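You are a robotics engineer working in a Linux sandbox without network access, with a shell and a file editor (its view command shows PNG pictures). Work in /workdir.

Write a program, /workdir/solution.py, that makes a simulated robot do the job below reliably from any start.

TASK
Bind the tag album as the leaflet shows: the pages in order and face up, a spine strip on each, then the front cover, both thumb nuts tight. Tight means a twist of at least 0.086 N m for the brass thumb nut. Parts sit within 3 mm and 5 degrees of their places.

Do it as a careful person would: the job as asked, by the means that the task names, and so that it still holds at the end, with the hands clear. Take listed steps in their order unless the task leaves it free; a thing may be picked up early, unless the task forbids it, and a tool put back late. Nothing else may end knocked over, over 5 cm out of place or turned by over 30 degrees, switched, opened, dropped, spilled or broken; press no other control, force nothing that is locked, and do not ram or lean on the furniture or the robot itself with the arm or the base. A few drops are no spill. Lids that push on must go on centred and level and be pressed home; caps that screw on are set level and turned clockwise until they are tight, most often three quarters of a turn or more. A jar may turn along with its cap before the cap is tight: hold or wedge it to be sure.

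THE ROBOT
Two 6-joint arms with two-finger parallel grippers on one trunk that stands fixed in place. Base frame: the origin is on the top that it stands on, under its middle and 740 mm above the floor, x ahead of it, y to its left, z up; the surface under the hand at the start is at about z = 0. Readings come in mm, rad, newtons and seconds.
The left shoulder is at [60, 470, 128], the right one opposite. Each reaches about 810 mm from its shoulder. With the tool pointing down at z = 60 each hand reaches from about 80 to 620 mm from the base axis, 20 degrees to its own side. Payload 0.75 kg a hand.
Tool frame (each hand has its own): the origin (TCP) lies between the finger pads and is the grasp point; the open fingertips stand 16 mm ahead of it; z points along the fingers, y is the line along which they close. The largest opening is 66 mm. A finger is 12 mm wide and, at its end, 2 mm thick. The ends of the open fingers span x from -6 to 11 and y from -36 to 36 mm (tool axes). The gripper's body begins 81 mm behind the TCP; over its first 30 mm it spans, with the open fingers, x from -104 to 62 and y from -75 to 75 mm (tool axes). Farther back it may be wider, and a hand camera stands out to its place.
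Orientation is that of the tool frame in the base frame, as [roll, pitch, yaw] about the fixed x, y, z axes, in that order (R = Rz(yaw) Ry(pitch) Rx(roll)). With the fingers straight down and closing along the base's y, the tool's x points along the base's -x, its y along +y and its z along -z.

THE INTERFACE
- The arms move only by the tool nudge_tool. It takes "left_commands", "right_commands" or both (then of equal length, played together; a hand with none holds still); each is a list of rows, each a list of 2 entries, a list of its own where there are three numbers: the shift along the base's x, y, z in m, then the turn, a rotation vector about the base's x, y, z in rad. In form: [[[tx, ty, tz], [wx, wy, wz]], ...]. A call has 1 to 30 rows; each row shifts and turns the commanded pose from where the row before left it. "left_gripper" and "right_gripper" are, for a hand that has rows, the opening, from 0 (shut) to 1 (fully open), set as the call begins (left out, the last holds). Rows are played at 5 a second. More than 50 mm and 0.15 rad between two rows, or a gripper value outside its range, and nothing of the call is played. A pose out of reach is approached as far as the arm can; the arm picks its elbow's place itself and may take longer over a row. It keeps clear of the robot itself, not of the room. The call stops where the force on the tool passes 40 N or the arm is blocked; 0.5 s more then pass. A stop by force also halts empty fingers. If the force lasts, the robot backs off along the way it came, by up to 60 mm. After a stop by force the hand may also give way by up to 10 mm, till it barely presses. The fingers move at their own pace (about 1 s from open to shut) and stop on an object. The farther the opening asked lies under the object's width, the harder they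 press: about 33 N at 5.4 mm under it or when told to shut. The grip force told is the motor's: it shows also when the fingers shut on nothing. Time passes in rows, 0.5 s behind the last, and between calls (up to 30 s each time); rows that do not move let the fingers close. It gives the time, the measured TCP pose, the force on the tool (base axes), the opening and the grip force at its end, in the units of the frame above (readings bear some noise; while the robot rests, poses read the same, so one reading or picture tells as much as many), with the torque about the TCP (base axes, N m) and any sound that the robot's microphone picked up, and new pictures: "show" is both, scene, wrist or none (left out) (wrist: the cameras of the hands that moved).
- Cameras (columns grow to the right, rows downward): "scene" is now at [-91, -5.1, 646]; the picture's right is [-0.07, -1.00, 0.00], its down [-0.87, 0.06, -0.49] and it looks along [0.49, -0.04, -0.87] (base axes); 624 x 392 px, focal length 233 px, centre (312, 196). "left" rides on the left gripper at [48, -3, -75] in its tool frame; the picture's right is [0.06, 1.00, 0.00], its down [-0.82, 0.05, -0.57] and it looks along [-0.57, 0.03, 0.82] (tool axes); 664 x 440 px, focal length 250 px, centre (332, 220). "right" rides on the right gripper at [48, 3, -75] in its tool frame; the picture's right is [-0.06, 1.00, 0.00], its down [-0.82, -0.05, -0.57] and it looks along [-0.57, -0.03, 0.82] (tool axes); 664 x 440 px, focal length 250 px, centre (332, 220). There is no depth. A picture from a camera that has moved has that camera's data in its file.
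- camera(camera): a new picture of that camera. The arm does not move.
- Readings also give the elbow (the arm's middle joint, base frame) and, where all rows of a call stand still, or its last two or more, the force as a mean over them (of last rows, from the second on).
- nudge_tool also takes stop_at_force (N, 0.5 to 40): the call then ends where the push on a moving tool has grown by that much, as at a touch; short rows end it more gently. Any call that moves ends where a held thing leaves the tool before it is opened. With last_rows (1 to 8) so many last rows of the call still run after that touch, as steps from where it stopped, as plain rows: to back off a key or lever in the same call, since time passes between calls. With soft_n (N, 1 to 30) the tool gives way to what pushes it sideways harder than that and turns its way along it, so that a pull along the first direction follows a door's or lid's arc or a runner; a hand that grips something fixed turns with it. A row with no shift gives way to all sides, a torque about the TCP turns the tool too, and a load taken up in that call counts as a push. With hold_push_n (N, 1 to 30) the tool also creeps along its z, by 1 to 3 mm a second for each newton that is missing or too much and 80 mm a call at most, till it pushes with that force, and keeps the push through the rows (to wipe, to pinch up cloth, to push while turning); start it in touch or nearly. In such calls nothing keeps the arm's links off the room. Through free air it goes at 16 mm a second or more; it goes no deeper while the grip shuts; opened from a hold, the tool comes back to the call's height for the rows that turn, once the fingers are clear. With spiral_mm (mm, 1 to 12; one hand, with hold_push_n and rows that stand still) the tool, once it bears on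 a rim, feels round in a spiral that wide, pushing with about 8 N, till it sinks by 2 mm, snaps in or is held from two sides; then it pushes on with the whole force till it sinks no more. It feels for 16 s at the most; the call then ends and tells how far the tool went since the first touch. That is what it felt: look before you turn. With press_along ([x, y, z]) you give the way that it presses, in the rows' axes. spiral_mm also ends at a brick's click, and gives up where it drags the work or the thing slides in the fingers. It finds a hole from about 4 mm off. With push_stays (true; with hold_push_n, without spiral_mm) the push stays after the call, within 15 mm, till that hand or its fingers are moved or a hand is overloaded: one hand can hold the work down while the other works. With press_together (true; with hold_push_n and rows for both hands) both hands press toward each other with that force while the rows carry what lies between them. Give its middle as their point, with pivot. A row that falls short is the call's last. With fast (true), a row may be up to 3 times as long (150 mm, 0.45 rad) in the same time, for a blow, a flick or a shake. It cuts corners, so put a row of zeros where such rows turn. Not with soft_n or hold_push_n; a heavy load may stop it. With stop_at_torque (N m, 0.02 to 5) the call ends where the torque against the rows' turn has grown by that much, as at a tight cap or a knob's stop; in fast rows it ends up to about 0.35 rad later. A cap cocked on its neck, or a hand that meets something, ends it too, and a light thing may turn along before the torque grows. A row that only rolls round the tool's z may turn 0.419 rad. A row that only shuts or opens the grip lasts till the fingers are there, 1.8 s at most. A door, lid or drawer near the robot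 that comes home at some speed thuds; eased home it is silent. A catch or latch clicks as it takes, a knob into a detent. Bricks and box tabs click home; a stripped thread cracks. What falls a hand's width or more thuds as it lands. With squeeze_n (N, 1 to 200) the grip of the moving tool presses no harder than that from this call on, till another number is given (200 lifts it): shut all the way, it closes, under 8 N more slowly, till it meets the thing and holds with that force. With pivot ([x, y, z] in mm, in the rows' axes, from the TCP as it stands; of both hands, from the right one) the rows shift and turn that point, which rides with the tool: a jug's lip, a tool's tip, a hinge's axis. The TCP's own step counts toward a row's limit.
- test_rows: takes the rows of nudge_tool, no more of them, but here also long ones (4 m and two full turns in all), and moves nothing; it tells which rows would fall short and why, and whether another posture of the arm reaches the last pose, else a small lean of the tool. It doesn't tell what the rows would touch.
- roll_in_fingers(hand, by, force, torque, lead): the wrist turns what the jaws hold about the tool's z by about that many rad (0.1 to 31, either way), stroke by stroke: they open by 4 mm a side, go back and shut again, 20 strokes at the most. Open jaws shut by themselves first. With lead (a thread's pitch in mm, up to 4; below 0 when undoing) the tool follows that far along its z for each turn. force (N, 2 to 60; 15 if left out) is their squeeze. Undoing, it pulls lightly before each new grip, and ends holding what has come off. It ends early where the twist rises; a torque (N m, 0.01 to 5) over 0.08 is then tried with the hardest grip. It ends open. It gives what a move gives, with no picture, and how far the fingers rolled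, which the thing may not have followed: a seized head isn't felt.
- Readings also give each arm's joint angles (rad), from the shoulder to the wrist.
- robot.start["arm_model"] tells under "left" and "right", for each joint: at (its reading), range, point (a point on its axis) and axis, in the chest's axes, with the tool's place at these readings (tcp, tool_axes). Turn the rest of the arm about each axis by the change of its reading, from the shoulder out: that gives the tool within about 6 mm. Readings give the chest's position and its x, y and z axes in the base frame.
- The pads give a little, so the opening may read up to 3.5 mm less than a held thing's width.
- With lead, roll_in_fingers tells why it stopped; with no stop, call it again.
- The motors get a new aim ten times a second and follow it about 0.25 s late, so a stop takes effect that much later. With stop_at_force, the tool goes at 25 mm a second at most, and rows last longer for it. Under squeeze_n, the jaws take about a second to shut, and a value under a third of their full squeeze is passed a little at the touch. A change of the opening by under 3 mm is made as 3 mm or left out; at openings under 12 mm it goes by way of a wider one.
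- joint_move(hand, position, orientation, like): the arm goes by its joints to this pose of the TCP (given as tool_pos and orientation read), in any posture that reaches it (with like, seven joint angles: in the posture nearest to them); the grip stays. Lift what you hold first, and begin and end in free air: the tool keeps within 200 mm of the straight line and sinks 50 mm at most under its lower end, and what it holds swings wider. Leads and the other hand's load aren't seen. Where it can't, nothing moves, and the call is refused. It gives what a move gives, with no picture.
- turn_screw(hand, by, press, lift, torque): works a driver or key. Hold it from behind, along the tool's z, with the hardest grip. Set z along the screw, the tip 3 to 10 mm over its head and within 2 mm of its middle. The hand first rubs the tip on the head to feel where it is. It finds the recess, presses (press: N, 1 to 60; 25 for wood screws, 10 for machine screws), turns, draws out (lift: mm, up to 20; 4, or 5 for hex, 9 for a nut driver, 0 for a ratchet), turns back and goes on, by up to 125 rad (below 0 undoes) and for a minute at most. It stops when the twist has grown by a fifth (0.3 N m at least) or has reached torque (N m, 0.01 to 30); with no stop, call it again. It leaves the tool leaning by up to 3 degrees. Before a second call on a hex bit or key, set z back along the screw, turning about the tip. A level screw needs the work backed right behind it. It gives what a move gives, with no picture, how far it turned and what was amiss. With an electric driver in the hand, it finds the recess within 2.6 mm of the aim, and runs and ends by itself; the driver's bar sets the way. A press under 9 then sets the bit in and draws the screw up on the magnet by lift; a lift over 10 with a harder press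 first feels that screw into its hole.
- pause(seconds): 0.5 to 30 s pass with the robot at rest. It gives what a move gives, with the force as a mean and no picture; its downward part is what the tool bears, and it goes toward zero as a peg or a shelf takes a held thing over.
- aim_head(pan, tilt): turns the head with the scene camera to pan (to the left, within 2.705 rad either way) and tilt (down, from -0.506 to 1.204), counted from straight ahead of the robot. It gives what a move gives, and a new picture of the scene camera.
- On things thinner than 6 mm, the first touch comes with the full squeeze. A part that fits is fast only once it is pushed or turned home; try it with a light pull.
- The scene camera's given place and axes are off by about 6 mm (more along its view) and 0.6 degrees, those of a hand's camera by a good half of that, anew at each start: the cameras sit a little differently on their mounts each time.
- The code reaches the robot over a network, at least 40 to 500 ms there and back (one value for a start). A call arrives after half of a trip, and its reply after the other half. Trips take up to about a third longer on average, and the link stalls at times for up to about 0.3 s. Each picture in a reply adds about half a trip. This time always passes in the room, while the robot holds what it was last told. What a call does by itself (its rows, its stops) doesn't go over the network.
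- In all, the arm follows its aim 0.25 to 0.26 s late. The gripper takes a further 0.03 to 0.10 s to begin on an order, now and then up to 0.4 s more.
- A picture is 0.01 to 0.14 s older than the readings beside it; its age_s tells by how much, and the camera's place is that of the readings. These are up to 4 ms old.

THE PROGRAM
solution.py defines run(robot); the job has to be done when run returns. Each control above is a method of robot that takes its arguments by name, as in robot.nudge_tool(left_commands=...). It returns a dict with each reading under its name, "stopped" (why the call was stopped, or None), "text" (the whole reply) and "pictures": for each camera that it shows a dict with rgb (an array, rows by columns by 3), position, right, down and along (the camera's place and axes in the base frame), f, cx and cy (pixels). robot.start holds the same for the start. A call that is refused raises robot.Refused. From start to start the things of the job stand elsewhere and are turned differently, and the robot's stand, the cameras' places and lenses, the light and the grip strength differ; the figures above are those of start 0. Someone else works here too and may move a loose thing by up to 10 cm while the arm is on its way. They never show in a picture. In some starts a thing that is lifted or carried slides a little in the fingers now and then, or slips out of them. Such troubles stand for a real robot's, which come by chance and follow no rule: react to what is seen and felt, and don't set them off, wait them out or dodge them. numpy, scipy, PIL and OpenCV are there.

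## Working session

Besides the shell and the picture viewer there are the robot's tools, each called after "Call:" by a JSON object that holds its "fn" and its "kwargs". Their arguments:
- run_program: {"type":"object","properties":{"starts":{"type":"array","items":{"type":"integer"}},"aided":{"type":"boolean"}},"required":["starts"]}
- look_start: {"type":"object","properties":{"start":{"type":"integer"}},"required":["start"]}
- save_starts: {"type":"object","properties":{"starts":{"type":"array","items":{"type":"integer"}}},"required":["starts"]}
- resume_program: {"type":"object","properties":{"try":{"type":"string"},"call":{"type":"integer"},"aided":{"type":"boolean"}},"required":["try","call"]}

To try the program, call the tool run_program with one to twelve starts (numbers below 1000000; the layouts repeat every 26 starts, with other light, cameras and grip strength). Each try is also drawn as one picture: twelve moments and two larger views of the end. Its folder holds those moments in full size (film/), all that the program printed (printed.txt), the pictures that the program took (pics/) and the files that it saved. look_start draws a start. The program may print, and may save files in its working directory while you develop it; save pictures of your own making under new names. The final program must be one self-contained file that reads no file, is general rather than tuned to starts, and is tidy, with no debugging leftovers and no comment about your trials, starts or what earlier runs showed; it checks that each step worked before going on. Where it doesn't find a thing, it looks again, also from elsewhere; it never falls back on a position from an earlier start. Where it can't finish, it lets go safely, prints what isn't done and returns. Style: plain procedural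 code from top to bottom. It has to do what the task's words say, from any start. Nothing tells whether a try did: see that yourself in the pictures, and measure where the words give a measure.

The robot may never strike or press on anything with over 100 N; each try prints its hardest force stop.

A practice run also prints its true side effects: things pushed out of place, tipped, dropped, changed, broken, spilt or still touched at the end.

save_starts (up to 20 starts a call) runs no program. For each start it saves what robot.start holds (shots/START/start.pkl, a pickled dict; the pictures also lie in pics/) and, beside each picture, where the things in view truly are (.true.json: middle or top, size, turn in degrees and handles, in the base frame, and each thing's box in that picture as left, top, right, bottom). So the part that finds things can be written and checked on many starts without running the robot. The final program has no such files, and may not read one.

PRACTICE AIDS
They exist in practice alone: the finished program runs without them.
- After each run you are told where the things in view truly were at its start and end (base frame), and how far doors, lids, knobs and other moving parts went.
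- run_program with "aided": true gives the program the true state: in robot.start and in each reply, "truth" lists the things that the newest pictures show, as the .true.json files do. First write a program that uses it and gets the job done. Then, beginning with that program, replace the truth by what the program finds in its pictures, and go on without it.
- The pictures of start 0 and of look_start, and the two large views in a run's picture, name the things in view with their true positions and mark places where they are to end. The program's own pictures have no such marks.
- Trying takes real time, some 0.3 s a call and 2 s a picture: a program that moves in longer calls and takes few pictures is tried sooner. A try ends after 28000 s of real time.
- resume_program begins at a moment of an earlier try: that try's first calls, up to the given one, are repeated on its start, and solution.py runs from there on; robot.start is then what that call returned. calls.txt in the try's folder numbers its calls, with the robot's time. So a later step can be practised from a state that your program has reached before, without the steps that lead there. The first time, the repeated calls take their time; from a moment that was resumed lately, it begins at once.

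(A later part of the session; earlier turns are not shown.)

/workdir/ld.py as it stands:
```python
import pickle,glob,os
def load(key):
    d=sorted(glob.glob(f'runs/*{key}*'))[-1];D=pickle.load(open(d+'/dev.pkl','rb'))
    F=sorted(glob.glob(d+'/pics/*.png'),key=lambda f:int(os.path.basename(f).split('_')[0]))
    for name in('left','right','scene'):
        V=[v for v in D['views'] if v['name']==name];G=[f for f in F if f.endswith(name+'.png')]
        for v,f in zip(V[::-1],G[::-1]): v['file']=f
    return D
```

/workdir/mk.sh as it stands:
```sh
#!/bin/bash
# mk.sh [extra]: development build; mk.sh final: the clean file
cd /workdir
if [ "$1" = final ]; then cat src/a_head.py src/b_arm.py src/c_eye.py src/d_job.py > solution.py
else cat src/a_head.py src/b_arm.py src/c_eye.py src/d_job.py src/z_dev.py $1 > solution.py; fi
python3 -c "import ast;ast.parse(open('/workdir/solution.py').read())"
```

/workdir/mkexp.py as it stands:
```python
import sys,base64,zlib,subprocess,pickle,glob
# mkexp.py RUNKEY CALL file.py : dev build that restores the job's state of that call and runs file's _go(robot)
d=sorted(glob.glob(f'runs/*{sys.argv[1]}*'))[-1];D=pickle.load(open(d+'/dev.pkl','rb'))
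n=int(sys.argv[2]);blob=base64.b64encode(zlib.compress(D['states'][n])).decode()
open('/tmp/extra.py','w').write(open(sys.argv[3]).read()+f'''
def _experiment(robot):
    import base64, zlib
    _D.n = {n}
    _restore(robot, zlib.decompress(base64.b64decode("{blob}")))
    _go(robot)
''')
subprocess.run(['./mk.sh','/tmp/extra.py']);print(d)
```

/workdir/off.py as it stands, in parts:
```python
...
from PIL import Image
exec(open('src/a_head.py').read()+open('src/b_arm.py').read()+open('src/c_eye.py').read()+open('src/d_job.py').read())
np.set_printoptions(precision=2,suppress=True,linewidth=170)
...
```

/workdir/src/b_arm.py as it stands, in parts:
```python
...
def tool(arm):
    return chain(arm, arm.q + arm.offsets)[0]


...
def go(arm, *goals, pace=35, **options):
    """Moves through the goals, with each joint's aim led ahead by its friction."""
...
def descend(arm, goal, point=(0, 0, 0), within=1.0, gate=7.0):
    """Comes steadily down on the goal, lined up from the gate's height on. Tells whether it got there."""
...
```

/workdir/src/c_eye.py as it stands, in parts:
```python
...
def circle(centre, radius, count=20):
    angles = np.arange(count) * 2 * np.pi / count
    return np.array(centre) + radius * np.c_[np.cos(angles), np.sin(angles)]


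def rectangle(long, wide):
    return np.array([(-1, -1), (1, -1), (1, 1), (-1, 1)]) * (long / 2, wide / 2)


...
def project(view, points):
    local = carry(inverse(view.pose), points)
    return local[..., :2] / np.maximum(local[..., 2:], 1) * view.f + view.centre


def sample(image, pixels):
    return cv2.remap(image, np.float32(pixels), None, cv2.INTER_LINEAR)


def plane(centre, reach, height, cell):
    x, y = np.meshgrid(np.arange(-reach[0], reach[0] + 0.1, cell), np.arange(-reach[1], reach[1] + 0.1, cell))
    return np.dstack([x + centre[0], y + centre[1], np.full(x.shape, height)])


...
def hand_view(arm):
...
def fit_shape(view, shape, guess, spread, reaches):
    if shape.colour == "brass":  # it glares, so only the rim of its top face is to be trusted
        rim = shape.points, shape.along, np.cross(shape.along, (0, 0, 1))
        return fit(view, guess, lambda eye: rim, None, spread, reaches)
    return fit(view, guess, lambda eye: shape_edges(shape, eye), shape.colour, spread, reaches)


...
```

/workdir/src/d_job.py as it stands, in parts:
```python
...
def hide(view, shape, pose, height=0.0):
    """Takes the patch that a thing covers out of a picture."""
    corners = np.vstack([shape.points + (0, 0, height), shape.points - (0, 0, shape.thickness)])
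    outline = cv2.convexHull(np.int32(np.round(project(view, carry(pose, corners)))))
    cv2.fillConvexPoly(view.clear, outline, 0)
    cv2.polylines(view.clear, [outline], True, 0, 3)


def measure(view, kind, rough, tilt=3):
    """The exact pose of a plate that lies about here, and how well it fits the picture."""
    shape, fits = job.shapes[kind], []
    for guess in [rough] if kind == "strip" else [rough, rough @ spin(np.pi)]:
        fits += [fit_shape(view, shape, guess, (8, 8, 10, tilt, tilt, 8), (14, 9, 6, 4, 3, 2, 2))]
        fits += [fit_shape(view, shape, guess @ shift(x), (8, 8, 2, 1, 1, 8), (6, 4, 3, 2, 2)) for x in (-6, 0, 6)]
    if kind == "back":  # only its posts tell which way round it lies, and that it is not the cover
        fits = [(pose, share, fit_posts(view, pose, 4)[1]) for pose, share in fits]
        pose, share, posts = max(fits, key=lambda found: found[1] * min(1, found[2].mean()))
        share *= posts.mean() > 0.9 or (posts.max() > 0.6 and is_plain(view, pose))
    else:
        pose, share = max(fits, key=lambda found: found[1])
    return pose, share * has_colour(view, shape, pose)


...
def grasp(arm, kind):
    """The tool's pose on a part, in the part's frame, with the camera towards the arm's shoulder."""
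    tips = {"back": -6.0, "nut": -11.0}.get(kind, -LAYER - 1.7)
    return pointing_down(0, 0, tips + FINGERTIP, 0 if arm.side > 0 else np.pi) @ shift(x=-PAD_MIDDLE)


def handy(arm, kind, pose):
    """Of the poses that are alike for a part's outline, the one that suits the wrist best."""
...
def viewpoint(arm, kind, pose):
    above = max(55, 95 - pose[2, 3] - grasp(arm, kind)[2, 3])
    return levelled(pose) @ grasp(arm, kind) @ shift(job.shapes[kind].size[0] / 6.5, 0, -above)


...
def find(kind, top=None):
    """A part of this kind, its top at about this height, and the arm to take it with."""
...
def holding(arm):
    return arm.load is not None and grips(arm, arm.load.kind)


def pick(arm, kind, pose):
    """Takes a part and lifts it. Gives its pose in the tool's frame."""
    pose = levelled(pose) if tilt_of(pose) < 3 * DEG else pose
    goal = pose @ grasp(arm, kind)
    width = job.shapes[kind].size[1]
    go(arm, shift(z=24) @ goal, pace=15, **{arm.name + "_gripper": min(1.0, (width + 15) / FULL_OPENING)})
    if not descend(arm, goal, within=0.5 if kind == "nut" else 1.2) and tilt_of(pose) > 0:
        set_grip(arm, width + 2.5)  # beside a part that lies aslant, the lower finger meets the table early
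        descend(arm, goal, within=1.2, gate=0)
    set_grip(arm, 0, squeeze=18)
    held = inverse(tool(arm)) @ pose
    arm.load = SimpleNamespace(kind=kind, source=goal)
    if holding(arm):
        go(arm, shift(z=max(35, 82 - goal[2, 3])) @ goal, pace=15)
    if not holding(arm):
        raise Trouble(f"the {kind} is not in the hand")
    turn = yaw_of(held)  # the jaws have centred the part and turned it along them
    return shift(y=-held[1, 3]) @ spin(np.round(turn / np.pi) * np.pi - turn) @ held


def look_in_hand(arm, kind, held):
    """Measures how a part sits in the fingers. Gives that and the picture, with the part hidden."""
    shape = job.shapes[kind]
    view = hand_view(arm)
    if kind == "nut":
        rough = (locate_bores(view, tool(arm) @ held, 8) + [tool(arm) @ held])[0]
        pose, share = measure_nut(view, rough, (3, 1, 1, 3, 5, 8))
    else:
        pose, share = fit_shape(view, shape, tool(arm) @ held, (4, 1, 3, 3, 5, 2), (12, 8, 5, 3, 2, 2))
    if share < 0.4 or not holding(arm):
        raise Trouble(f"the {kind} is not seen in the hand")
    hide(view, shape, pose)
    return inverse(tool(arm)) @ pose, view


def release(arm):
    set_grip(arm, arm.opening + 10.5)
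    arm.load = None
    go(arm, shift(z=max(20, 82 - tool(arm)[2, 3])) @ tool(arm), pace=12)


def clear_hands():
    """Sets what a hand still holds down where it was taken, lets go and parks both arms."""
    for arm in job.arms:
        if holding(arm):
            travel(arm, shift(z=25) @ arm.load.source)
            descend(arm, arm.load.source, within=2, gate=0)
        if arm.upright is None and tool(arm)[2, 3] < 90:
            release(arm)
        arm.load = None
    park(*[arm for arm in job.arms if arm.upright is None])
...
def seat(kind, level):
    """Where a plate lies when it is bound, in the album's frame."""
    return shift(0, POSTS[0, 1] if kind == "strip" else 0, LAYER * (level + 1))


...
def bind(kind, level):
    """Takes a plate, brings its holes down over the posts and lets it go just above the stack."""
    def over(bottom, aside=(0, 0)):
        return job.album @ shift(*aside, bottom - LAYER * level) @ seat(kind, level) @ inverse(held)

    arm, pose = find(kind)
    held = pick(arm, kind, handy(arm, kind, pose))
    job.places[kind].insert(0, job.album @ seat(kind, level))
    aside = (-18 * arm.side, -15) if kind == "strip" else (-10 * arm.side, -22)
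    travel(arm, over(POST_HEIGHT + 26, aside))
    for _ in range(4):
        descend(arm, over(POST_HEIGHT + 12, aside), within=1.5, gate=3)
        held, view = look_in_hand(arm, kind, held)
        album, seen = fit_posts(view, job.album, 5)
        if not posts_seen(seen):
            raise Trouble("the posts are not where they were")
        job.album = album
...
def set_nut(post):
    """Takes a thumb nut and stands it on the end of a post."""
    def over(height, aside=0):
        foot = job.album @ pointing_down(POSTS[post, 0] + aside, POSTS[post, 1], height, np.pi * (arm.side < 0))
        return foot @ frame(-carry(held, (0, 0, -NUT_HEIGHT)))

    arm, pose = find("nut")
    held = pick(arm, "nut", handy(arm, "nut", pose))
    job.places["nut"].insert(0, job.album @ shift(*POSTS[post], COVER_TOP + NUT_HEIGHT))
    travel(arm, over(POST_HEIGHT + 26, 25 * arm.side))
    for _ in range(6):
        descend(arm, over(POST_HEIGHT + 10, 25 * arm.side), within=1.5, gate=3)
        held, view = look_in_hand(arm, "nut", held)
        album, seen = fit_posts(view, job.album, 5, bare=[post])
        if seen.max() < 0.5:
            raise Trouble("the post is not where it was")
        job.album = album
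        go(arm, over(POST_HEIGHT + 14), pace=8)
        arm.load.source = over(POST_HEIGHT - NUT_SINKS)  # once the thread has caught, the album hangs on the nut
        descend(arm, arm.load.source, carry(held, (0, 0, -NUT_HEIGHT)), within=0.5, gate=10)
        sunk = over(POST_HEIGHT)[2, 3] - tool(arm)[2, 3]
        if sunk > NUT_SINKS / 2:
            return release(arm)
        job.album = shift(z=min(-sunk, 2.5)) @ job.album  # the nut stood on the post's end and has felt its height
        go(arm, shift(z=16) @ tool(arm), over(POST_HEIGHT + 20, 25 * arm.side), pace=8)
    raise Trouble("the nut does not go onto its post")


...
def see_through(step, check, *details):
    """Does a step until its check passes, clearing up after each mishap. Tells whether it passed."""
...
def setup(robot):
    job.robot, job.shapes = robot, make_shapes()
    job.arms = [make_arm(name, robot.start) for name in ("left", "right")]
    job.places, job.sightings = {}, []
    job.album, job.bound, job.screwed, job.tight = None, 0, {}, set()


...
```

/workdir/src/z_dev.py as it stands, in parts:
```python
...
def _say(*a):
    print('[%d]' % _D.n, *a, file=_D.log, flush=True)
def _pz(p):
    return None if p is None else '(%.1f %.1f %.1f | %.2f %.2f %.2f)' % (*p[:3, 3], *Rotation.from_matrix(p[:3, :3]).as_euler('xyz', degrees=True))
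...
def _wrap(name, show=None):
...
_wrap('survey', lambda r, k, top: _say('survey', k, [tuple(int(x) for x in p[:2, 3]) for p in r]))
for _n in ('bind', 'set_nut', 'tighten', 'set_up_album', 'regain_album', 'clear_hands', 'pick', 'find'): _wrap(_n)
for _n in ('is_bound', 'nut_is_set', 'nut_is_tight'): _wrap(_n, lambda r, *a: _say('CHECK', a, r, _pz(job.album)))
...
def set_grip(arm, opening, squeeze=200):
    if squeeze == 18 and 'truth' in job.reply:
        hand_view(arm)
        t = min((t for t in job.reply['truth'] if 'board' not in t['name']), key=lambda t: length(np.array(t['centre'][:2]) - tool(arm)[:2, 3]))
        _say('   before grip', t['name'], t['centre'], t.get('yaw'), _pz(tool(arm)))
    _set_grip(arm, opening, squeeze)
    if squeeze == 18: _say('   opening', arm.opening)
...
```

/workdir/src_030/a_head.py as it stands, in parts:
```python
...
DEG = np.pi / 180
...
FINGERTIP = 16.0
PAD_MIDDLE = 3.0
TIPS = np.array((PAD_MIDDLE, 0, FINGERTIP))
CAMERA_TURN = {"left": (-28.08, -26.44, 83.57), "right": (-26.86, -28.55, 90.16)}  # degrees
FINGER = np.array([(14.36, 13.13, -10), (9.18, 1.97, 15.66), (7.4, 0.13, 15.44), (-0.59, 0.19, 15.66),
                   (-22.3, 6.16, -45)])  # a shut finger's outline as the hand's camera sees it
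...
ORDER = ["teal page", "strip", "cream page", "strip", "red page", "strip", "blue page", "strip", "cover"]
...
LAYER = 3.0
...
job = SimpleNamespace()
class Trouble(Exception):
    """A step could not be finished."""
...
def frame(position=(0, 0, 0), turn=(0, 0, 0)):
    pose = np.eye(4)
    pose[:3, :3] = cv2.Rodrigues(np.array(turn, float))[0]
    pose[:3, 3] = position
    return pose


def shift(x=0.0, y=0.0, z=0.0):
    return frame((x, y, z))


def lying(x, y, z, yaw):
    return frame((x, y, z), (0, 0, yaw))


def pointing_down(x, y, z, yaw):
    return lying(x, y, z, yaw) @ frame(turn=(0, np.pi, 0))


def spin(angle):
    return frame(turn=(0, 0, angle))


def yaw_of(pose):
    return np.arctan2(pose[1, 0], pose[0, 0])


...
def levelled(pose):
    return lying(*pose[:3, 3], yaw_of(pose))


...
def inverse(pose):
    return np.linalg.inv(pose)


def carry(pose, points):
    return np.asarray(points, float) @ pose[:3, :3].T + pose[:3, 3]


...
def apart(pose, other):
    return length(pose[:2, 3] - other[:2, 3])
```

```bash
cd /workdir; python3 - <<'E'
import json,glob,numpy as np,cv2
t=json.load(open(glob.glob('shots/10/pics/*scene*.true.json')[0]))
print(json.dumps(t)[:2500])
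E
```

```text
{"time_s": 0.0, "things": [{"name": "album back with two posts", "centre": [268.0, 45.0, 23.0], "size": [130.0, 54.0, 45.0], "yaw": -118.0, "tilt": 0, "foot_top_z": [0.0, 45.0], "box": [275, 166, 322, 201]}, {"name": "black spine strip", "centre": [232.0, -300.0, 16.0], "size": [112.0, 16.0, 3.0], "yaw": -90.0, "tilt": 0, "foot_top_z": [14.0, 17.0], "box": [398, 192, 439, 198]}, {"name": "teal tag page", "centre": [340.0, 247.0, 17.0], "size": [130.0, 54.0, 6.0], "yaw": -94.0, "tilt": 0, "foot_top_z": [14.0, 20.0], "box": [210, 153, 255, 170]}, {"name": "black spine strip", "centre": [274.0, -300.0, 16.0], "size": [112.0, 16.0, 3.0], "yaw": -90.0, "tilt": 0, "foot_top_z": [14.0, 17.0], "box": [397, 179, 436, 185]}, {"name": "cream tag page", "centre": [264.0, 412.0, 17.0], "size": [130.0, 54.0, 6.0], "yaw": -94.0, "tilt": 0, "foot_top_z": [14.0, 20.0], "box": [148, 173, 197, 192]}, {"name": "black spine strip", "centre": [316.0, -300.0, 16.0], "size": [112.0, 16.0, 3.0], "yaw": -90.0, "tilt": 0, "foot_top_z": [14.0, 17.0], "box": [395, 167, 433, 173]}, {"name": "red tag page", "centre": [350.0, 406.0, 17.0], "size": [130.0, 54.0, 6.0], "yaw": -94.0, "tilt": 0, "foot_top_z": [14.0, 20.0], "box": [159, 150, 205, 167]}, {"name": "black spine strip", "centre": [358.0, -300.0, 16.0], "size": [112.0, 16.0, 3.0], "yaw": -90.0, "tilt": 0, "foot_top_z": [14.0, 17.0], "box": [393, 156, 430, 161]}, {"name": "blue tag page", "centre": [254.0, 252.0, 17.0], "size": [130.0, 54.0, 6.0], "yaw": -94.0, "tilt": 0, "foot_top_z": [14.0, 20.0], "box": [202, 176, 250, 196]}, {"name": "album front cover", "centre": [338.0, -140.0, 16.0], "size": [130.0, 54.0, 4.0], "yaw": -90.0, "tilt": 0, "foot_top_z": [14.0, 18.0], "box": [338, 155, 382, 171]}, {"name": "brass thumb nut", "centre":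 [250.0, -122.0, 13.0], "size": [25.0, 25.0, 13.0], "yaw": 93.0, "tilt": 0, "foot_top_z": [6.0, 19.0], "box": [351, 184, 360, 194]}, {"name": "brass thumb nut", "centre": [247.0, -172.0, 13.0], "size": [25.0, 25.0, 13.0], "yaw": -90.0, "tilt": 0, "foot_top_z": [6.0, 19.0], "box": [368, 185, 378, 195]}, {"name": "album parts board", "centre": [295.0, -220.0, 7.0], "size": [310.0, 180.0, 14.0], "yaw": -90.0, "tilt": 0, "foot_top_z": [0.0, 14.0], "box": [334, 153, 445, 206]}, {"name": "tag page board", "centre": [302.0, 329.0, 7.0], "size": [310.0, 180.0, 14.0], "yaw": -94.0, "tilt": 0, "foot_top_z": [0.0, 14.0], "box": [144, 146, 260, 204]}, {"name": "tag album leaflet", "centre": [535.0, -13.0, 133.0]
```

```bash
cd /workdir; ls runs/033_start10/film runs/033_start10 | head -40; cat sh.py
```

```text
runs/033_start10:
calls.txt
dev.pkl
dev.txt
film
film.png
pics
printed.txt
solution.py

runs/033_start10/film:
00_0s.png
01_27s.png
02_59s.png
03_82s.png
04_120s.png
05_150s.png
06_216s.png
07_269s.png
08_357s.png
09_434s.png
10_572s.png
11_615s.png
import sys,pickle,glob,cv2,numpy as np
# sh.py RUN n,n,n [scale] [cols] [crop]: pictures with the fitted models drawn in
from ld import load
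D=load(sys.argv[1])
ns=[int(x) for x in sys.argv[2].split(',')];s=float(sys.argv[3]) if len(sys.argv)>3 else 1;cols=int(sys.argv[4]) if len(sys.argv)>4 else 2
crop=[int(x) for x in sys.argv[5].split(',')] if len(sys.argv)>5 else [0,0,664,440]
ims=[]
for v in D['views']:
    if v['n'] not in ns: continue
    im=cv2.imread(v['file']);im=cv2.copyMakeBorder(im,0,440-im.shape[0],0,664-im.shape[1],0)
    im=cv2.resize(im[crop[1]:crop[3],crop[0]:crop[2]],None,fx=s,fy=s,interpolation=cv2.INTER_CUBIC)
    best={}
    for f in v['fits']:
        if f['share']>=best.get(f['colour'],dict(share=-1))['share']: best[f['colour']]=f
    for f in best.values():
        for p,o in zip(f['px'],f['shown']):
            if o: cv2.circle(im,tuple(np.round(((p-crop[:2]+.5)*s-.5)*8).astype(int).tolist()),5,(255,0,255) if f['colour']=='posts' else (0,255,0),-1,cv2.LINE_AA,3)
    cv2.putText(im,str(v['n'])+' '+' '.join('%s %.2f'%(c,f['share']) for c,f in best.items()),(3,12),0,.45,(255,255,0));ims.append(im)
while len(ims)%cols: ims.append(ims[0]*0)
cv2.imwrite('pics/m.png',np.vstack([np.hstack(ims[i:i+cols]) for i in range(0,len(ims),cols)]))
```

```bash
cd /workdir; python3 - <<'E'
import json,glob,numpy as np,cv2
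# top-down maps of all 26 layouts
tiles=[]
for s in range(26):
    T=json.load(open(glob.glob(f'shots/{s}/pics/*scene*.true.json')[0]))['things']
    im=np.full((170,370,3),255,np.uint8)
    P=lambda x,y:(int(185-y/3.2),int(165-x/3.2))
    for t in sorted(T,key=lambda t:t['centre'][2]):
        c=np.array(t['centre'][:2]);a=np.radians(t.get('yaw') or 0);R=np.array([[np.cos(a),-np.sin(a)],[np.sin(a),np.cos(a)]])
        pts=[P(*(c+R@(np.array(t['size'][:2])/2*k))) for k in ((1,1),(1,-1),(-1,-1),(-1,1))]
        col=(0,0,255) if 'back' in t['name'] else (0,120,0) if 'board' in t['name'] else (0,0,0) if any(k in t['name'] for k in('page','strip','nut','cover')) else (255,0,0)
        cv2.polylines(im,[np.int32(pts)],True,col,1)
    cv2.rectangle(im,P(128,65),P(182,-65),(255,0,255),1);cv2.circle(im,P(0,0),3,(0,0,0),-1)
    cv2.putText(im,str(s),(3,165),0,.5,(0,0,0));cv2.rectangle(im,(0,0),(369,169),(128,128,128))
    tiles.append(im)
    if s in(0,10): print([(t['name'],t['centre'],t['size']) for t in T if not any(k in t['name'] for k in('page','strip','nut','cover'))])
tiles+=[tiles[0]*0]*2
cv2.imwrite('pics/m.png',np.vstack([np.hstack(tiles[i:i+4]) for i in range(0,28,4)]))
E
```

```text
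Traceback (most recent call last):
  File "<stdin>", line 10, in <module>
KeyError: 'size'
```

View /workdir/pics/m.png

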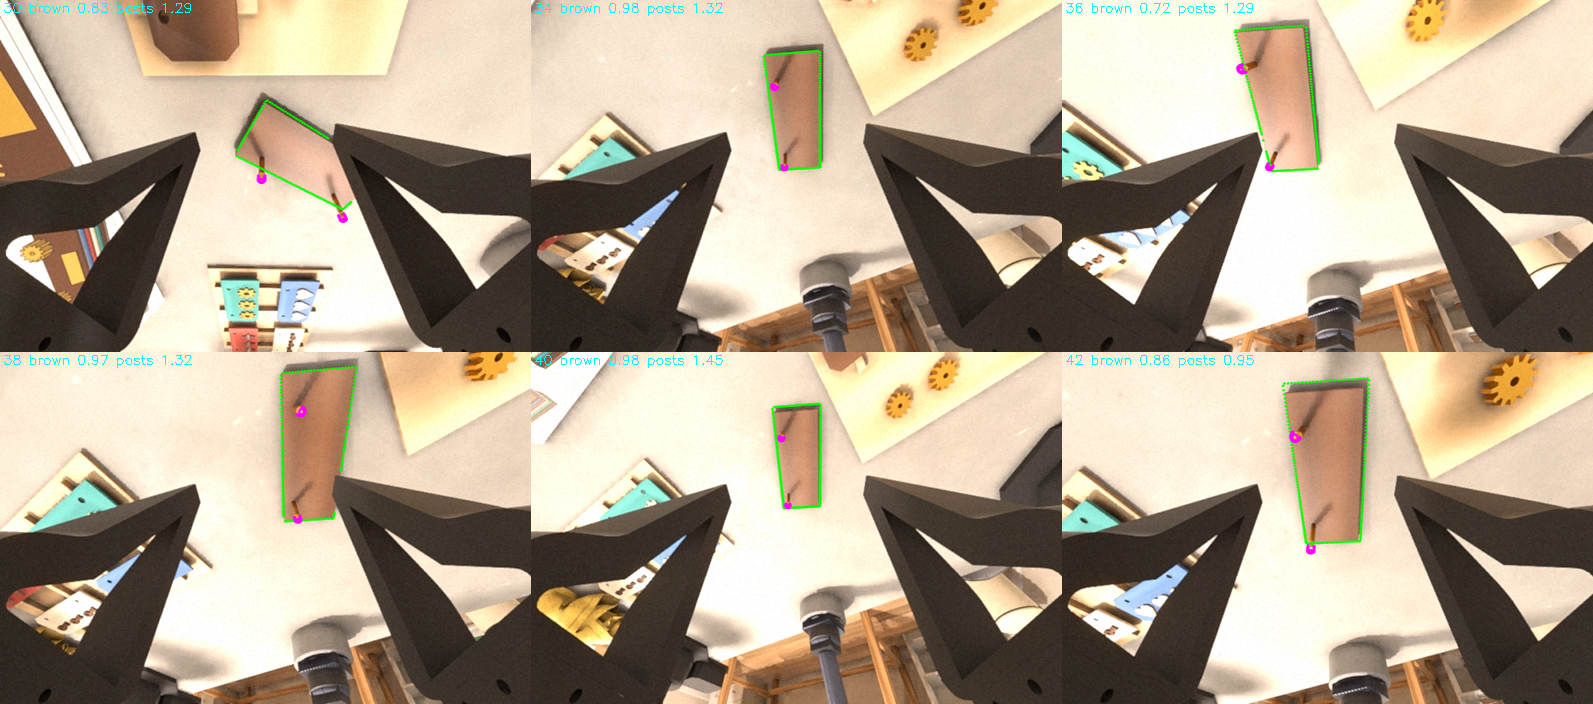

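View /workdir/runs/033_start10/film/11_615s.png

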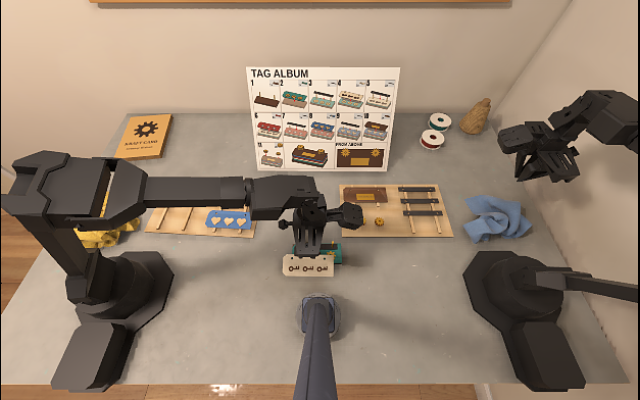

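```bash
cd /workdir; cat > /tmp/map.py <<'E'
import json,glob,numpy as np,cv2
tiles=[]
for s in range(26):
    T=json.load(open(glob.glob(f'shots/{s}/pics/*scene*.true.json')[0]))['things']
    im=np.full((170,370,3),255,np.uint8)
    P=lambda x,y:(int(185-y/3.2),int(165-x/3.2))
    T=[t for t in T if 'size' in t]
    for t in sorted(T,key=lambda t:t['centre'][2]):
        c=np.array(t['centre'][:2]);a=np.radians(t.get('yaw') or 0);R=np.array([[np.cos(a),-np.sin(a)],[np.sin(a),np.cos(a)]])
        pts=[P(*(c+R@(np.array(t['size'][:2])/2*k))) for k in ((1,1),(1,-1),(-1,-1),(-1,1))]
        col=(0,0,255) if 'back' in t['name'] else (0,120,0) if 'board' in t['name'] else (0,0,0) if any(k in t['name'] for k in('page','strip','nut','cover')) else (255,0,0)
        cv2.polylines(im,[np.int32(pts)],True,col,1)
    cv2.rectangle(im,P(128,65),P(182,-65),(255,0,255),1);cv2.circle(im,P(0,0),3,(0,0,0),-1)
    cv2.putText(im,str(s),(3,165),0,.5,(0,0,0));cv2.rectangle(im,(0,0),(369,169),(128,128,128))
    tiles.append(im)
    if s in(0,10): print([(t['name'],t['centre'],t['size']) for t in T if not any(k in t['name'] for k in('page','strip','nut','cover'))])
tiles+=[tiles[0]*0]*2
cv2.imwrite('pics/m.png',np.vstack([np.hstack(tiles[i:i+4]) for i in range(0,28,4)]))
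E
python3 /tmp/map.py
```

```text
[('album back with two posts', [374.0, -112.0, 23.0], [130.0, 54.0, 45.0]), ('album parts board', [345.0, -370.0, 7.0], [310.0, 180.0, 14.0]), ('tag album leaflet', [610.0, -159.0, 133.0], [420.0, 193.0, 265.0])]
[('album back with two posts', [268.0, 45.0, 23.0], [130.0, 54.0, 45.0]), ('album parts board', [295.0, -220.0, 7.0], [310.0, 180.0, 14.0]), ('tag album leaflet', [535.0, -13.0, 133.0], [420.0, 193.0, 265.0]), ('red ribbon reel', [575.0, -400.0, 12.0], [76.0, 76.0, 24.0])]
```

View /workdir/pics/m.png

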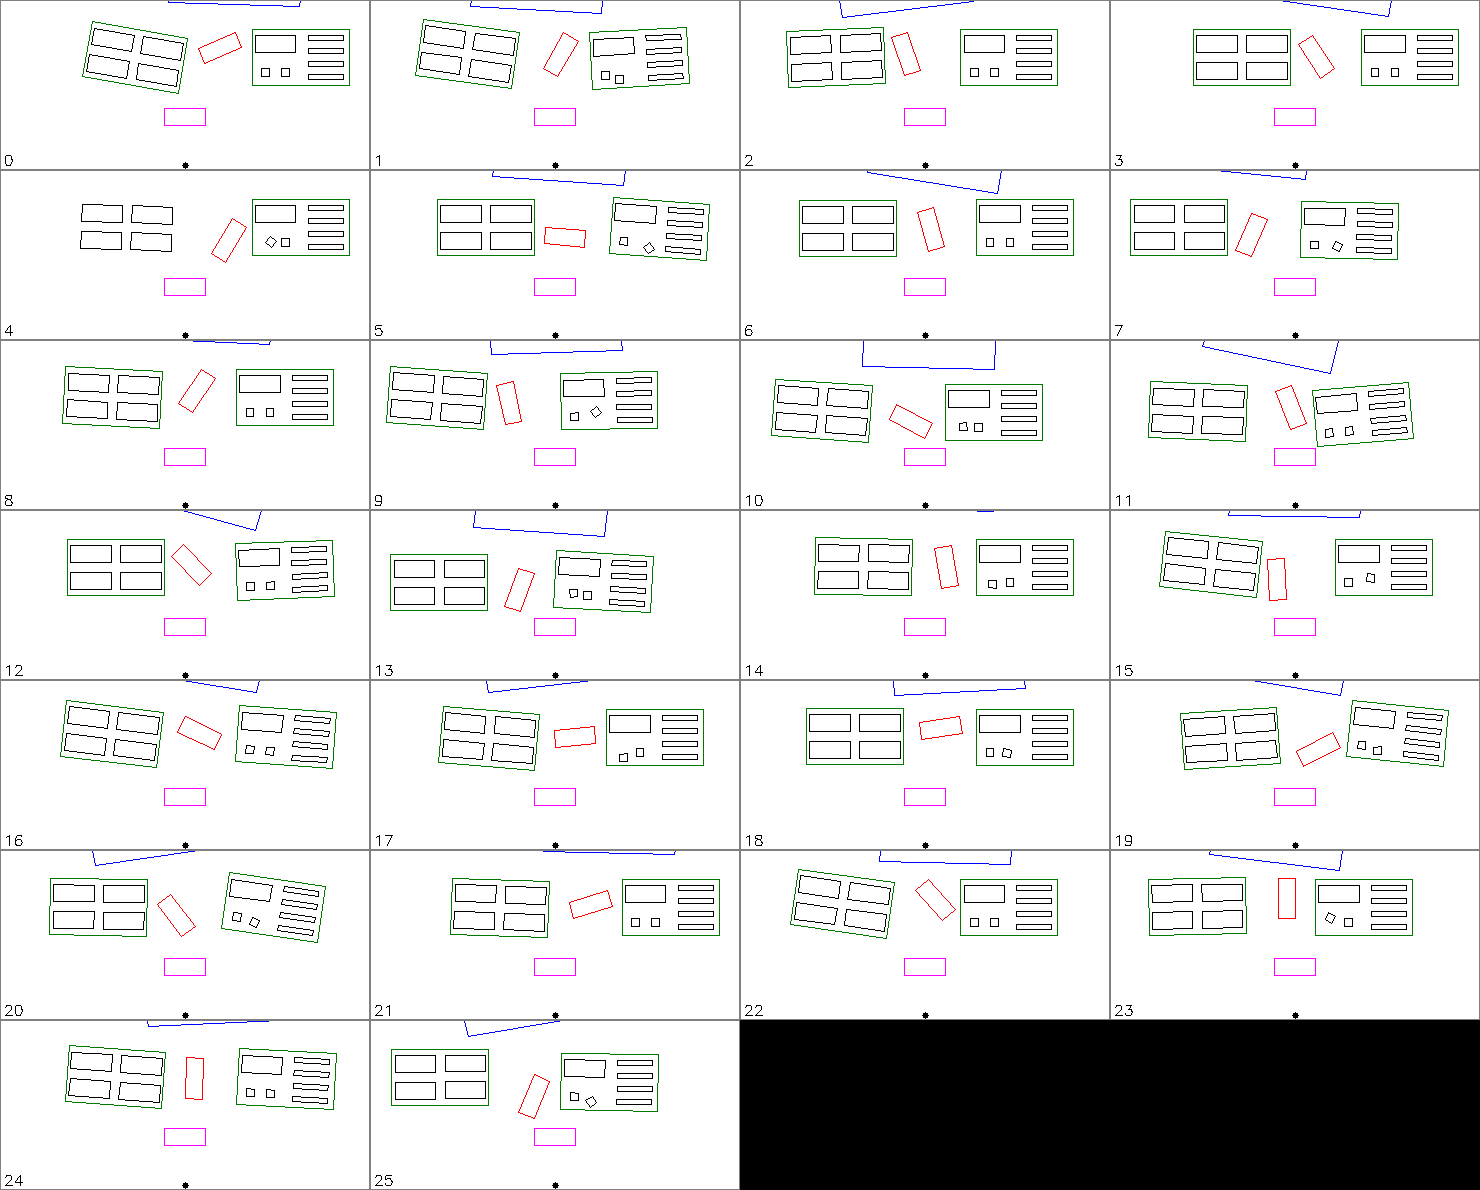

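```bash
cd /workdir; awk -F'[][]' '$2>=255 && $2<=330' runs/033_start10/dev.txt | grep -v "  fit\|nut" | cut -c1-230 | head -70; sed -n 275,300p runs/033_start10/calls.txt | cut -c1-200
```

```text
[257] == regain_album []
[260]   posts [1.82 1.37] [-0.08  0.04  0.  ] -0.09
[262]   posts [1.82 1.41] [-0.19 -0.22  0.  ] -0.07
[262] CHECK ('cream page', 2) False (157.7 8.0 9.0 | 0.00 0.00 -89.05)
[262] == bind [cream page 2]
[264]   measure cream page [(124.1 28.7 12.1 | 20.90 0.34 -90.25) 0.79]
[266]   measure cream page [(124.4 29.0 12.5 | 21.14 0.54 -90.16) 0.95]
[269]   descend False z 23.0 [  1.06 -10.49 -30.81] [-2.96 -4.22 -0.12] F [-0.8, 1.2, -0.9]
[272]   descend False z 23.0 [  0.81 -10.49 -32.72] [-3.17 -4.7  -0.35] F [-0.5, 0.2, -2.7]
[273]    before grip cream tag page [122.0, 26.0, 13.0] -91.0 (119.6 36.4 55.9 | 163.63 -3.64 89.90)
[274]    opening 0.0
[274] pick TROUBLE the cream page is not in the hand
[274] bind TROUBLE the cream page is not in the hand
[279] go TROUBLE the left arm fell short
[279] clear_hands TROUBLE the left arm fell short
[279] == regain_album []
[281]   posts [1.71 1.32] [0.33 0.03 0.  ] -0.08
[283]   posts [1.76 1.3 ] [-0.26 -0.09  0.  ] -0.05
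[283] CHECK ('cream page', 2) False (157.6 7.9 9.0 | 0.00 0.00 -89.18)
[283] == bind [cream page 2]
[285]   measure cream page [(124.3 28.9 12.5 | 21.09 0.48 -90.18) 0.95]
[293] go TROUBLE the left arm fell short
[293] clear_hands TROUBLE the left arm fell short
[293] == regain_album []
[295]   posts [1.54 1.37] [-0.11  0.18  0.  ] -0.09
[297]   posts [1.85 1.39] [ 0.33 -0.04  0.  ] 0.20
[297] CHECK ('cream page', 2) False (157.8 7.7 9.0 | 0.00 0.00 -89.07)
[297] == bind [cream page 2]
[299]   measure cream page [(124.2 28.8 12.5 | 21.09 0.44 -90.21) 0.95]
[302]   descend False z 23.1 [  1.72  -8.82 -32.23] [-2.61 -5.15 -0.72] F [0.3, 1.1, -2.4]
[310] go TROUBLE the left arm fell short
[310] clear_hands TROUBLE the left arm fell short
[310] == regain_album []
[312]   posts [1.58 1.32] [0.28 0.08 0.  ] -0.15
[314]   posts [1.88 1.34] [-0.42 -0.16  0.  ] 0.15
[314] CHECK ('cream page', 2) False (157.7 7.8 9.0 | 0.00 0.00 -89.07)
[314] == bind [cream page 2]
[316]   measure cream page [(124.4 28.7 12.7 | 21.21 0.46 -90.11) 0.96]
[319]   descend False z 23.2 [  1.17  -9.68 -30.32] [-3.34 -5.06 -0.59] F [-0.4, 0.7, -2.2]
[327] go TROUBLE the left arm fell short
[327] clear_hands TROUBLE the left arm fell short
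[327] == regain_album []
[329]   posts [1.81 1.31] [-0.01  0.04  0.  ] -0.13
275 501.7 s nudge_tool
276 503.3 s nudge_tool
277 510.0 s nudge_tool
278 511.6 s nudge_tool
279 512.5 s joint_move
280 519.2 s nudge_tool
281 520.0 s nudge_tool
282 521.3 s nudge_tool
283 522.1 s nudge_tool
284 524.0 s nudge_tool
285 524.9 s nudge_tool
286 527.7 s nudge_tool
287 528.7 s nudge_tool
288 530.2 s nudge_tool
289 532.2 s nudge_tool
290 538.8 s nudge_tool
291 540.5 s nudge_tool
292 541.3 s joint_move
293 547.9 s nudge_tool
294 548.8 s nudge_tool
295 550.2 s nudge_tool
296 551.0 s nudge_tool
297 552.9 s nudge_tool
298 553.7 s nudge_tool
299 556.5 s nudge_tool
300 557.3 s nudge_tool
```

```bash
cd /workdir; grep -h "DROP\|TROUBLE\|measure \(teal\|cream\|red\|blue\|strip\|cover\)\|CHECK" runs/033_start1[01]/dev.txt | cut -c1-150 | awk '{k=$2 $3 $4 $5; if(k!=p) print; p=k}' | head -120
```

```text
[41] DROP back (256.2 37.2 80.4 | -180.00 -0.03 64.60)
[41] go TROUBLE the left arm was stopped: dropped
[41] set_up_album TROUBLE the left arm was stopped: dropped
[103]   measure teal page [(338.2 252.2 17.3 | 0.46 0.09 -92.74) 0.96]
[115] DROP teal page (337.3 248.6 79.7 | 179.65 0.34 87.59)
[115] go TROUBLE the left arm was stopped: dropped
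[115] pick TROUBLE the left arm was stopped: dropped
[115] bind TROUBLE the left arm was stopped: dropped
[123] CHECK ('teal page', 0) False (159.2 4.0 9.0 | 0.00 0.00 -89.21)
[125]   measure teal page [(337.1 249.2 17.1 | 0.55 -0.21 -93.90) 0.96]
[163] CHECK ('teal page', 0) True (159.3 3.9 9.0 | 0.00 0.00 -89.12)
[168]   measure strip [(237.8 -296.8 16.1 | 0.97 0.29 90.47) 0.93]
[182] DROP strip (159.3 -10.4 74.5 | -179.86 -0.87 -88.94)
[182] step_down TROUBLE the right arm was stopped: dropped
[182] descend TROUBLE the right arm was stopped: dropped
[182] bind TROUBLE the right arm was stopped: dropped
[193] CHECK ('strip', 1) False (159.5 4.1 9.0 | 0.00 0.00 -89.08)
[196]   measure strip [(159.4 -12.3 17.6 | 0.13 -0.06 90.08) 0.95]
[199]   measure strip [(159.5 -12.2 17.8 | -1.40 0.22 89.87) 0.97]
[237] CHECK ('strip', 1) True (157.9 7.7 9.0 | 0.00 0.00 -88.89)
[242]   measure cream page [(260.1 415.4 17.4 | 0.72 0.15 -92.79) 0.96]
[253] go TROUBLE the left arm was stopped: stopped in row 30 (left hand): the held thing left the tool; the commanded pose is now the measured one
[253] bind TROUBLE the left arm was stopped: stopped in row 30 (left hand): the held thing left the tool; the commanded pose is now the measured one
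[262] CHECK ('cream page', 2) False (157.7 8.0 9.0 | 0.00 0.00 -89.05)
[264]   measure cream page [(124.1 28.7 12.1 | 20.90 0.34 -90.25) 0.79]
[266]   measure cream page [(124.4 29.0 12.5 | 21.14 0.54 -90.16) 0.95]
[274] pick TROUBLE the cream page is not in the hand
[274] bind TROUBLE the cream page is not in the hand
[279] go TROUBLE the left arm fell short
[279] clear_hands TROUBLE the left arm fell short
[283] CHECK ('cream page', 2) False (157.6 7.9 9.0 | 0.00 0.00 -89.18)
[285]   measure cream page [(124.3 28.9 12.5 | 21.09 0.48 -90.18) 0.95]
[293] go TROUBLE the left arm fell short
[293] clear_hands TROUBLE the left arm fell short
[297] CHECK ('cream page', 2) False (157.8 7.7 9.0 | 0.00 0.00 -89.07)
[299]   measure cream page [(124.2 28.8 12.5 | 21.09 0.44 -90.21) 0.95]
[310] go TROUBLE the left arm fell short
[310] clear_hands TROUBLE the left arm fell short
[314] CHECK ('cream page', 2) False (157.7 7.8 9.0 | 0.00 0.00 -89.07)
[316]   measure cream page [(124.4 28.7 12.7 | 21.21 0.46 -90.11) 0.96]
[327] go TROUBLE the left arm fell short
[327] clear_hands TROUBLE the left arm fell short
[42] DROP back (210.5 -2.8 86.3 | 179.74 0.40 89.23)
[42] go TROUBLE the left arm was stopped: dropped
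[42] set_up_album TROUBLE the left arm was stopped: dropped
[112]   measure teal page [(343.9 229.1 16.6 | 0.07 0.08 -91.41) 0.97]
[134] DROP teal page (157.1 -12.0 63.5 | 179.69 -0.08 90.85)
[134] step_down TROUBLE the left arm was stopped: dropped
[134] descend TROUBLE the left arm was stopped: dropped
[134] bind TROUBLE the left arm was stopped: dropped
[142] CHECK ('teal page', 0) True (156.8 -12.6 9.0 | 0.00 0.00 -89.30)
[146]   measure strip [(238.5 -304.1 14.8 | -0.62 -0.17 95.76) 0.93]
[160] DROP strip (194.1 -155.2 78.6 | 179.28 -0.46 -87.15)
[160] go TROUBLE the right arm was stopped: dropped
[160] bind TROUBLE the right arm was stopped: dropped
[167] CHECK ('strip', 1) False (157.0 -12.7 9.0 | 0.00 0.00 -89.61)
[169]   measure strip [(130.8 -84.5 16.5 | 0.50 -0.04 0.86) 0.31]
[169]   measure strip [(43.1 -37.6 15.7 | 0.16 0.08 33.81) 0.13]
[169]   measure strip [(56.3 -48.4 15.1 | 0.05 0.00 92.05) 0.17]
[169]   measure strip [(189.7 -70.2 8.4 | -0.38 0.14 16.55) 0.00]
[169]   measure strip [(137.1 -65.0 21.6 | -0.04 0.14 150.45) 0.00]
[171]   measure strip [(281.2 -299.8 13.8 | -0.04 -1.83 96.22) 0.89]
[173]   measure strip [(280.3 -300.1 16.2 | 0.43 0.54 95.76) 0.82]
[207] CHECK ('strip', 1) True (157.3 -12.0 9.0 | 0.00 0.00 -89.21)
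[211]   measure cream page [(263.4 393.4 19.4 | -0.15 0.12 -91.41) 0.95]
[223] DROP cream page (261.1 390.7 84.3 | 179.47 0.16 88.31)
[223] go TROUBLE the left arm was stopped: dropped
[223] pick TROUBLE the left arm was stopped: dropped
[223] bind TROUBLE the left arm was stopped: dropped
[230] CHECK ('cream page', 2) False (157.4 -12.0 9.0 | 0.00 0.00 -89.14)
[233]   measure cream page [(261.5 398.7 19.2 | -0.20 0.03 -88.20) 0.99]
[265] CHECK ('cream page', 2) True (158.2 -10.6 9.0 | 0.00 0.00 -88.32)
[269]   measure strip [(322.9 -295.4 13.9 | -0.60 -1.69 96.09) 0.87]
[271]   measure strip [(322.1 -295.2 14.9 | 0.14 -0.13 95.65) 0.85]
[292] DROP strip (168.5 -15.0 69.9 | 179.45 -0.39 -89.04)
[292] go TROUBLE the right arm was stopped: dropped
[292] bind TROUBLE the right arm was stopped: dropped
[300] CHECK ('strip', 3) False (157.2 -13.1 9.0 | 0.00 0.00 -88.98)
[302]   measure strip [(162.1 -17.7 23.3 | 5.90 -0.21 91.87) 0.87]
[340] CHECK ('strip', 3) True (157.9 -13.0 9.0 | 0.00 0.00 -88.44)
[344]   measure red page [(349.8 391.1 17.6 | -0.20 0.05 -91.42) 0.95]
[366] DROP red page (159.2 -15.6 65.4 | 179.96 -0.32 92.59)
[366] step_down TROUBLE the left arm was stopped: dropped
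[366] descend TROUBLE the left arm was stopped: dropped
[366] bind TROUBLE the left arm was stopped: dropped
[374] CHECK ('red page', 4) True (156.9 -14.6 9.0 | 0.00 0.00 -88.84)
[376]   measure strip [(145.9 -86.5 26.8 | 0.22 -0.19 1.77) 0.32]
[376]   measure strip [(28.3 -7.3 24.0 | -0.19 -0.24 169.45) 0.26]
[376]   measure strip [(33.2 -48.6 26.4 | -1.12 -2.75 6.65) 0.21]
[376]   measure strip [(60.3 -32.7 23.8 | -0.15 -0.60 90.49) 0.24]
[376]   measure strip [(193.2 -70.2 22.7 | -0.07 0.65 17.76) 0.00]
[376]   measure strip [(26.4 -26.1 16.5 | -1.34 -2.58 -1.99) 0.16]
[380]   measure strip [(191.7 -157.9 4.8 | -8.64 -3.74 95.10) 0.89]
[399] pick TROUBLE the strip is not in the hand
[399] bind TROUBLE the strip is not in the hand
[406] CHECK ('strip', 5) False (157.5 -13.7 9.0 | 0.00 0.00 -88.50)
[408]   measure strip [(187.2 -159.7 4.1 | 2.84 -0.69 95.25) 0.89]
[419] pick TROUBLE the strip is not in the hand
[419] bind TROUBLE the strip is not in the hand
[426] CHECK ('strip', 5) False (154.2 -13.6 9.0 | 0.00 0.00 -90.88)
[428]   measure strip [(182.8 -157.5 2.2 | -0.03 0.56 95.17) 0.95]
[442] pick TROUBLE the strip is not in the hand
[442] bind TROUBLE the strip is not in the hand
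[449] CHECK ('strip', 5) False (151.9 -12.5 9.0 | 0.00 0.00 -92.58)
[451]   measure strip [(179.4 -160.2 3.4 | 0.03 -1.74 95.81) 0.94]
[462] pick TROUBLE the strip is not in the hand
[462] bind TROUBLE the strip is not in the hand
[469]   measure red page [(146.7 -11.5 23.2 | 0.41 0.59 -97.53) 0.92]
[471] CHECK ('strip', 5) False (145.7 -11.9 9.0 | 0.00 0.00 -97.68)
[473]   measure strip [(169.9 -161.6 3.8 | -0.79 -1.15 96.87) 0.93]
[484] pick TROUBLE the strip is not in the hand
[484] bind TROUBLE the strip is not in the hand
[492] CHECK ('strip', 5) False (145.2 -11.8 9.0 | 0.00 0.00 -97.71)
[494]   measure strip [(169.7 -161.8 3.7 | -0.19 -1.02 97.01) 0.92]
[505] pick TROUBLE the strip is not in the hand
[505] bind TROUBLE the strip is not in the hand
[513] CHECK ('strip', 5) False (142.6 -10.9 9.0 | 0.00 0.00 -100.13)
[515]   measure strip [(164.8 -162.6 4.4 | 1.06 -0.41 97.43) 0.93]
[526] pick TROUBLE the strip is not in the hand
[526] bind TROUBLE the strip is not in the hand
```

```bash
cd /workdir; cp -r src src_033; python3 - <<'E'
import re
p='src/d_job.py';s=open(p).read()

s=s.replace('''        fits += [fit_shape(view, shape, guess @ shift(x), (8, 8, 2, 1, 1, 8), (6, 4, 3, 2, 2)) for x in (-6, 0, 6)]
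''','''        fits += [fit_shape(view, shape, guess @ shift(x), (8, 8, 2, 1, 1, 8), (6, 4, 3, 2, 2)) for x in (-6, 0, 6)]
        if kind != "back" and max(share for _, share in fits) < 0.75:  # it may lean on something
            fits += [fit_shape(view, shape, guess @ frame(turn=(roll * DEG, 0, 0)), (8, 8, 10, 15, 3, 8),
                               (14, 9, 6, 4, 3, 2, 2)) for roll in (-45, -25, 25, 45)]
''')

s=s.replace('''    return levelled(pose) @ grasp(arm, kind) @ shift(job.shapes[kind].size[0] / 6.5, 0, -above)
''','''    pose = shift(max(0, TRUNK_ROOM - pose[0, 3])) @ levelled(pose)
    return pose @ grasp(arm, kind) @ shift(job.shapes[kind].size[0] / 6.5, 0, -above)
''')

s=s.replace('''    set_grip(arm, 0, squeeze=18)
    held = inverse(tool(arm)) @ pose
    arm.load = SimpleNamespace(kind=kind, source=goal)
    if holding(arm):
        go(arm, shift(z=max(35, 82 - goal[2, 3])) @ goal, pace=15)
    if not holding(arm):
        raise Trouble(f"the {kind} is not in the hand")
    turn = yaw_of(held)  # the jaws have centred the part and turned it along them
    return shift(y=-held[1, 3]) @ spin(np.round(turn / np.pi) * np.pi - turn) @ held
''','''    held = inverse(tool(arm)) @ pose
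    arm.load = SimpleNamespace(kind=kind, source=goal)
    if carry(inverse(held), TIPS)[2] < 0.5:  # otherwise a finger stands on something beside the part
        set_grip(arm, 0, squeeze=18)
    if not holding(arm):
        job.missed = pose
        raise Trouble(f"the {kind} is not between the fingers")
    go(arm, shift(z=max(35, 82 - goal[2, 3])) @ goal, pace=15)
    if not holding(arm):
        raise Trouble(f"the {kind} is not in the hand")
    turn = yaw_of(held)  # the jaws have centred the part and turned it along them
    return shift(y=-held[1, 3]) @ spin(np.round(turn / np.pi) * np.pi - turn) @ held


def near_trunk(point):
    return point[0] < TRUNK_ROOM and abs(point[1]) < 140


def free_side(arm, kind, pose):
    """The direction across a part that leads downhill, or else to where the table looks barest."""
    if abs(pose[2, 1]) > 0.15:
        return -np.sign(pose[2, 1]) * levelled(pose)[:3, 1]
    view, clutter = hand_view(arm), []
    hide(view, job.shapes["back"], job.album, LAYER * job.bound)
    for side in (-1, 1):
        pixels = project(view, carry(pose, plane((0, side * (job.shapes[kind].size[1] / 2 + 9)), (20, 5), 0, 1)))
        clutter.append(np.mean(np.abs(sample(view.tone, pixels)) @ (1, 1, 0, 0.3) + 1 - sample(view.clear, pixels)))
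    return np.sign(clutter[0] - clutter[1]) * levelled(pose)[:3, 1]


def draw_clear(arm, kind, pose):
    """Presses the shut fingers on a part that cannot be gripped where it lies, and draws it into the open."""
    def tips_at(point, up):
        leaning = frame(point + (0, 0, up), (0, np.clip((TRUNK_ROOM - point[0]) / 100, 0, 0.4), 0))
        return leaning @ pointing_down(0, 0, 0, -arm.side * np.pi / 2) @ frame(-TIPS)

    start = pose[:3, 3]
    way = [start + 35 * free_side(arm, kind, pose) - (0, 0, abs(pose[2, 1]) * job.shapes[kind].size[1] / 2)]
    if near_trunk(way[0]):
        way[0][0] = max(way[0][0], min(start[0], 88))
        way.append(np.array((way[0][0], 170 * arm.side, LAYER)))
    go(arm, tips_at(start, 35), pace=15, **{arm.name + "_gripper": 0.0})
    descend(arm, tips_at(start, -3), TIPS, within=2, gate=12)
    go(arm, shift(z=-5) @ tool(arm), *[tips_at(point, -5) for point in way], pace=8)
    go(arm, tips_at(way[-1], 70), pace=15)
    job.places[kind].insert(0, lying(*way[-1], yaw_of(pose)))
    job.missed = None


def take(kind):
    """Finds a part and lifts it. Gives the arm and the part's pose in the tool's frame."""
    arm, pose = find(kind)
    missed = job.missed is not None and apart(job.missed, pose) < 15
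    if missed or abs(pose[2, 1]) > 0.25 or near_trunk(pose[:3, 3]):
        draw_clear(arm, kind, handy(arm, kind, pose))
        arm, pose = find(kind)
    return arm, pick(arm, kind, handy(arm, kind, pose))
''')
s=s.replace('''    arm, pose = find(kind)
    held = pick(arm, kind, handy(arm, kind, pose))
    job.places[kind].insert(0, job.album @ seat(kind, level))
''','''    arm, held = take(kind)
    job.places[kind].insert(0, job.album @ seat(kind, level))
''')
s=s.replace('''    arm, pose = find("nut")
    held = pick(arm, "nut", handy(arm, "nut", pose))
''','''    arm, held = take("nut")
''')
s=s.replace('''    job.places, job.sightings = {}, []
''','''    job.places, job.sightings, job.missed = {}, [], None
''')
open(p,'w').write(s)
p='src/a_head.py';s=open(p).read()
s=s.replace('''TIPS = np.array((PAD_MIDDLE, 0, FINGERTIP))
''','''TIPS = np.array((PAD_MIDDLE, 0, FINGERTIP))
TRUNK_ROOM = 115.0  # how far in front of the trunk an upright hand has to stay
''')
open(p,'w').write(s)
p='src/z_dev.py';s=open(p).read()
s=s.replace("for _n in ('bind', 'set_nut',","_wrap('free_side', lambda r, a, k, p: _say('DRAG', k, _pz(p), r))\n_wrap('draw_clear', lambda r, a, k, p: _say('DRAGGED to', _pz(job.places[k][0])))\nfor _n in ('bind', 'set_nut',")
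open(p,'w').write(s)
E
cat > src/e6.py <<'E'
def _go(robot):
    level = job.bound
    _say(see_through(bind, is_bound, ORDER[level], level))
E
python3 mkexp.py 033_start10 262 src/e6.py; grep -n "==" runs/033_start11/dev.txt | sed -n 14,30p
```

```text
runs/033_start10
334:[340] == bind [red page 4]
348:[370] == regain_album []
355:[374] == bind [strip 5]
370:[402] == regain_album []
377:[406] == bind [strip 5]
385:[422] == regain_album []
392:[426] == bind [strip 5]
400:[445] == regain_album []
407:[449] == bind [strip 5]
416:[465] == regain_album []
424:[471] == bind [strip 5]
431:[487] == regain_album []
438:[492] == bind [strip 5]
445:[508] == regain_album []
452:[513] == bind [strip 5]
459:[529] == regain_album []
466:[534] == bind [strip 5]
```

```bash
cd /workdir; python3 - <<'E'
p='src/d_job.py';s=open(p).read()
s=s.replace('''    if carry(inverse(held), TIPS)[2] < 0.5:  # otherwise a finger stands on something beside the part
        set_grip(arm, 0, squeeze=18)
    if not holding(arm):
        job.missed = pose
''','''    blocked = carry(inverse(held), TIPS)[2] > 0.5  # a finger stands on something beside the part
    set_grip(arm, width + 10 if blocked else 0, squeeze=18)
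    if not holding(arm):
        job.missed = pose
''')
open(p,'w').write(s)
E
python3 mkexp.py 033_start10 262 src/e6.py
```

```text
runs/033_start10
```

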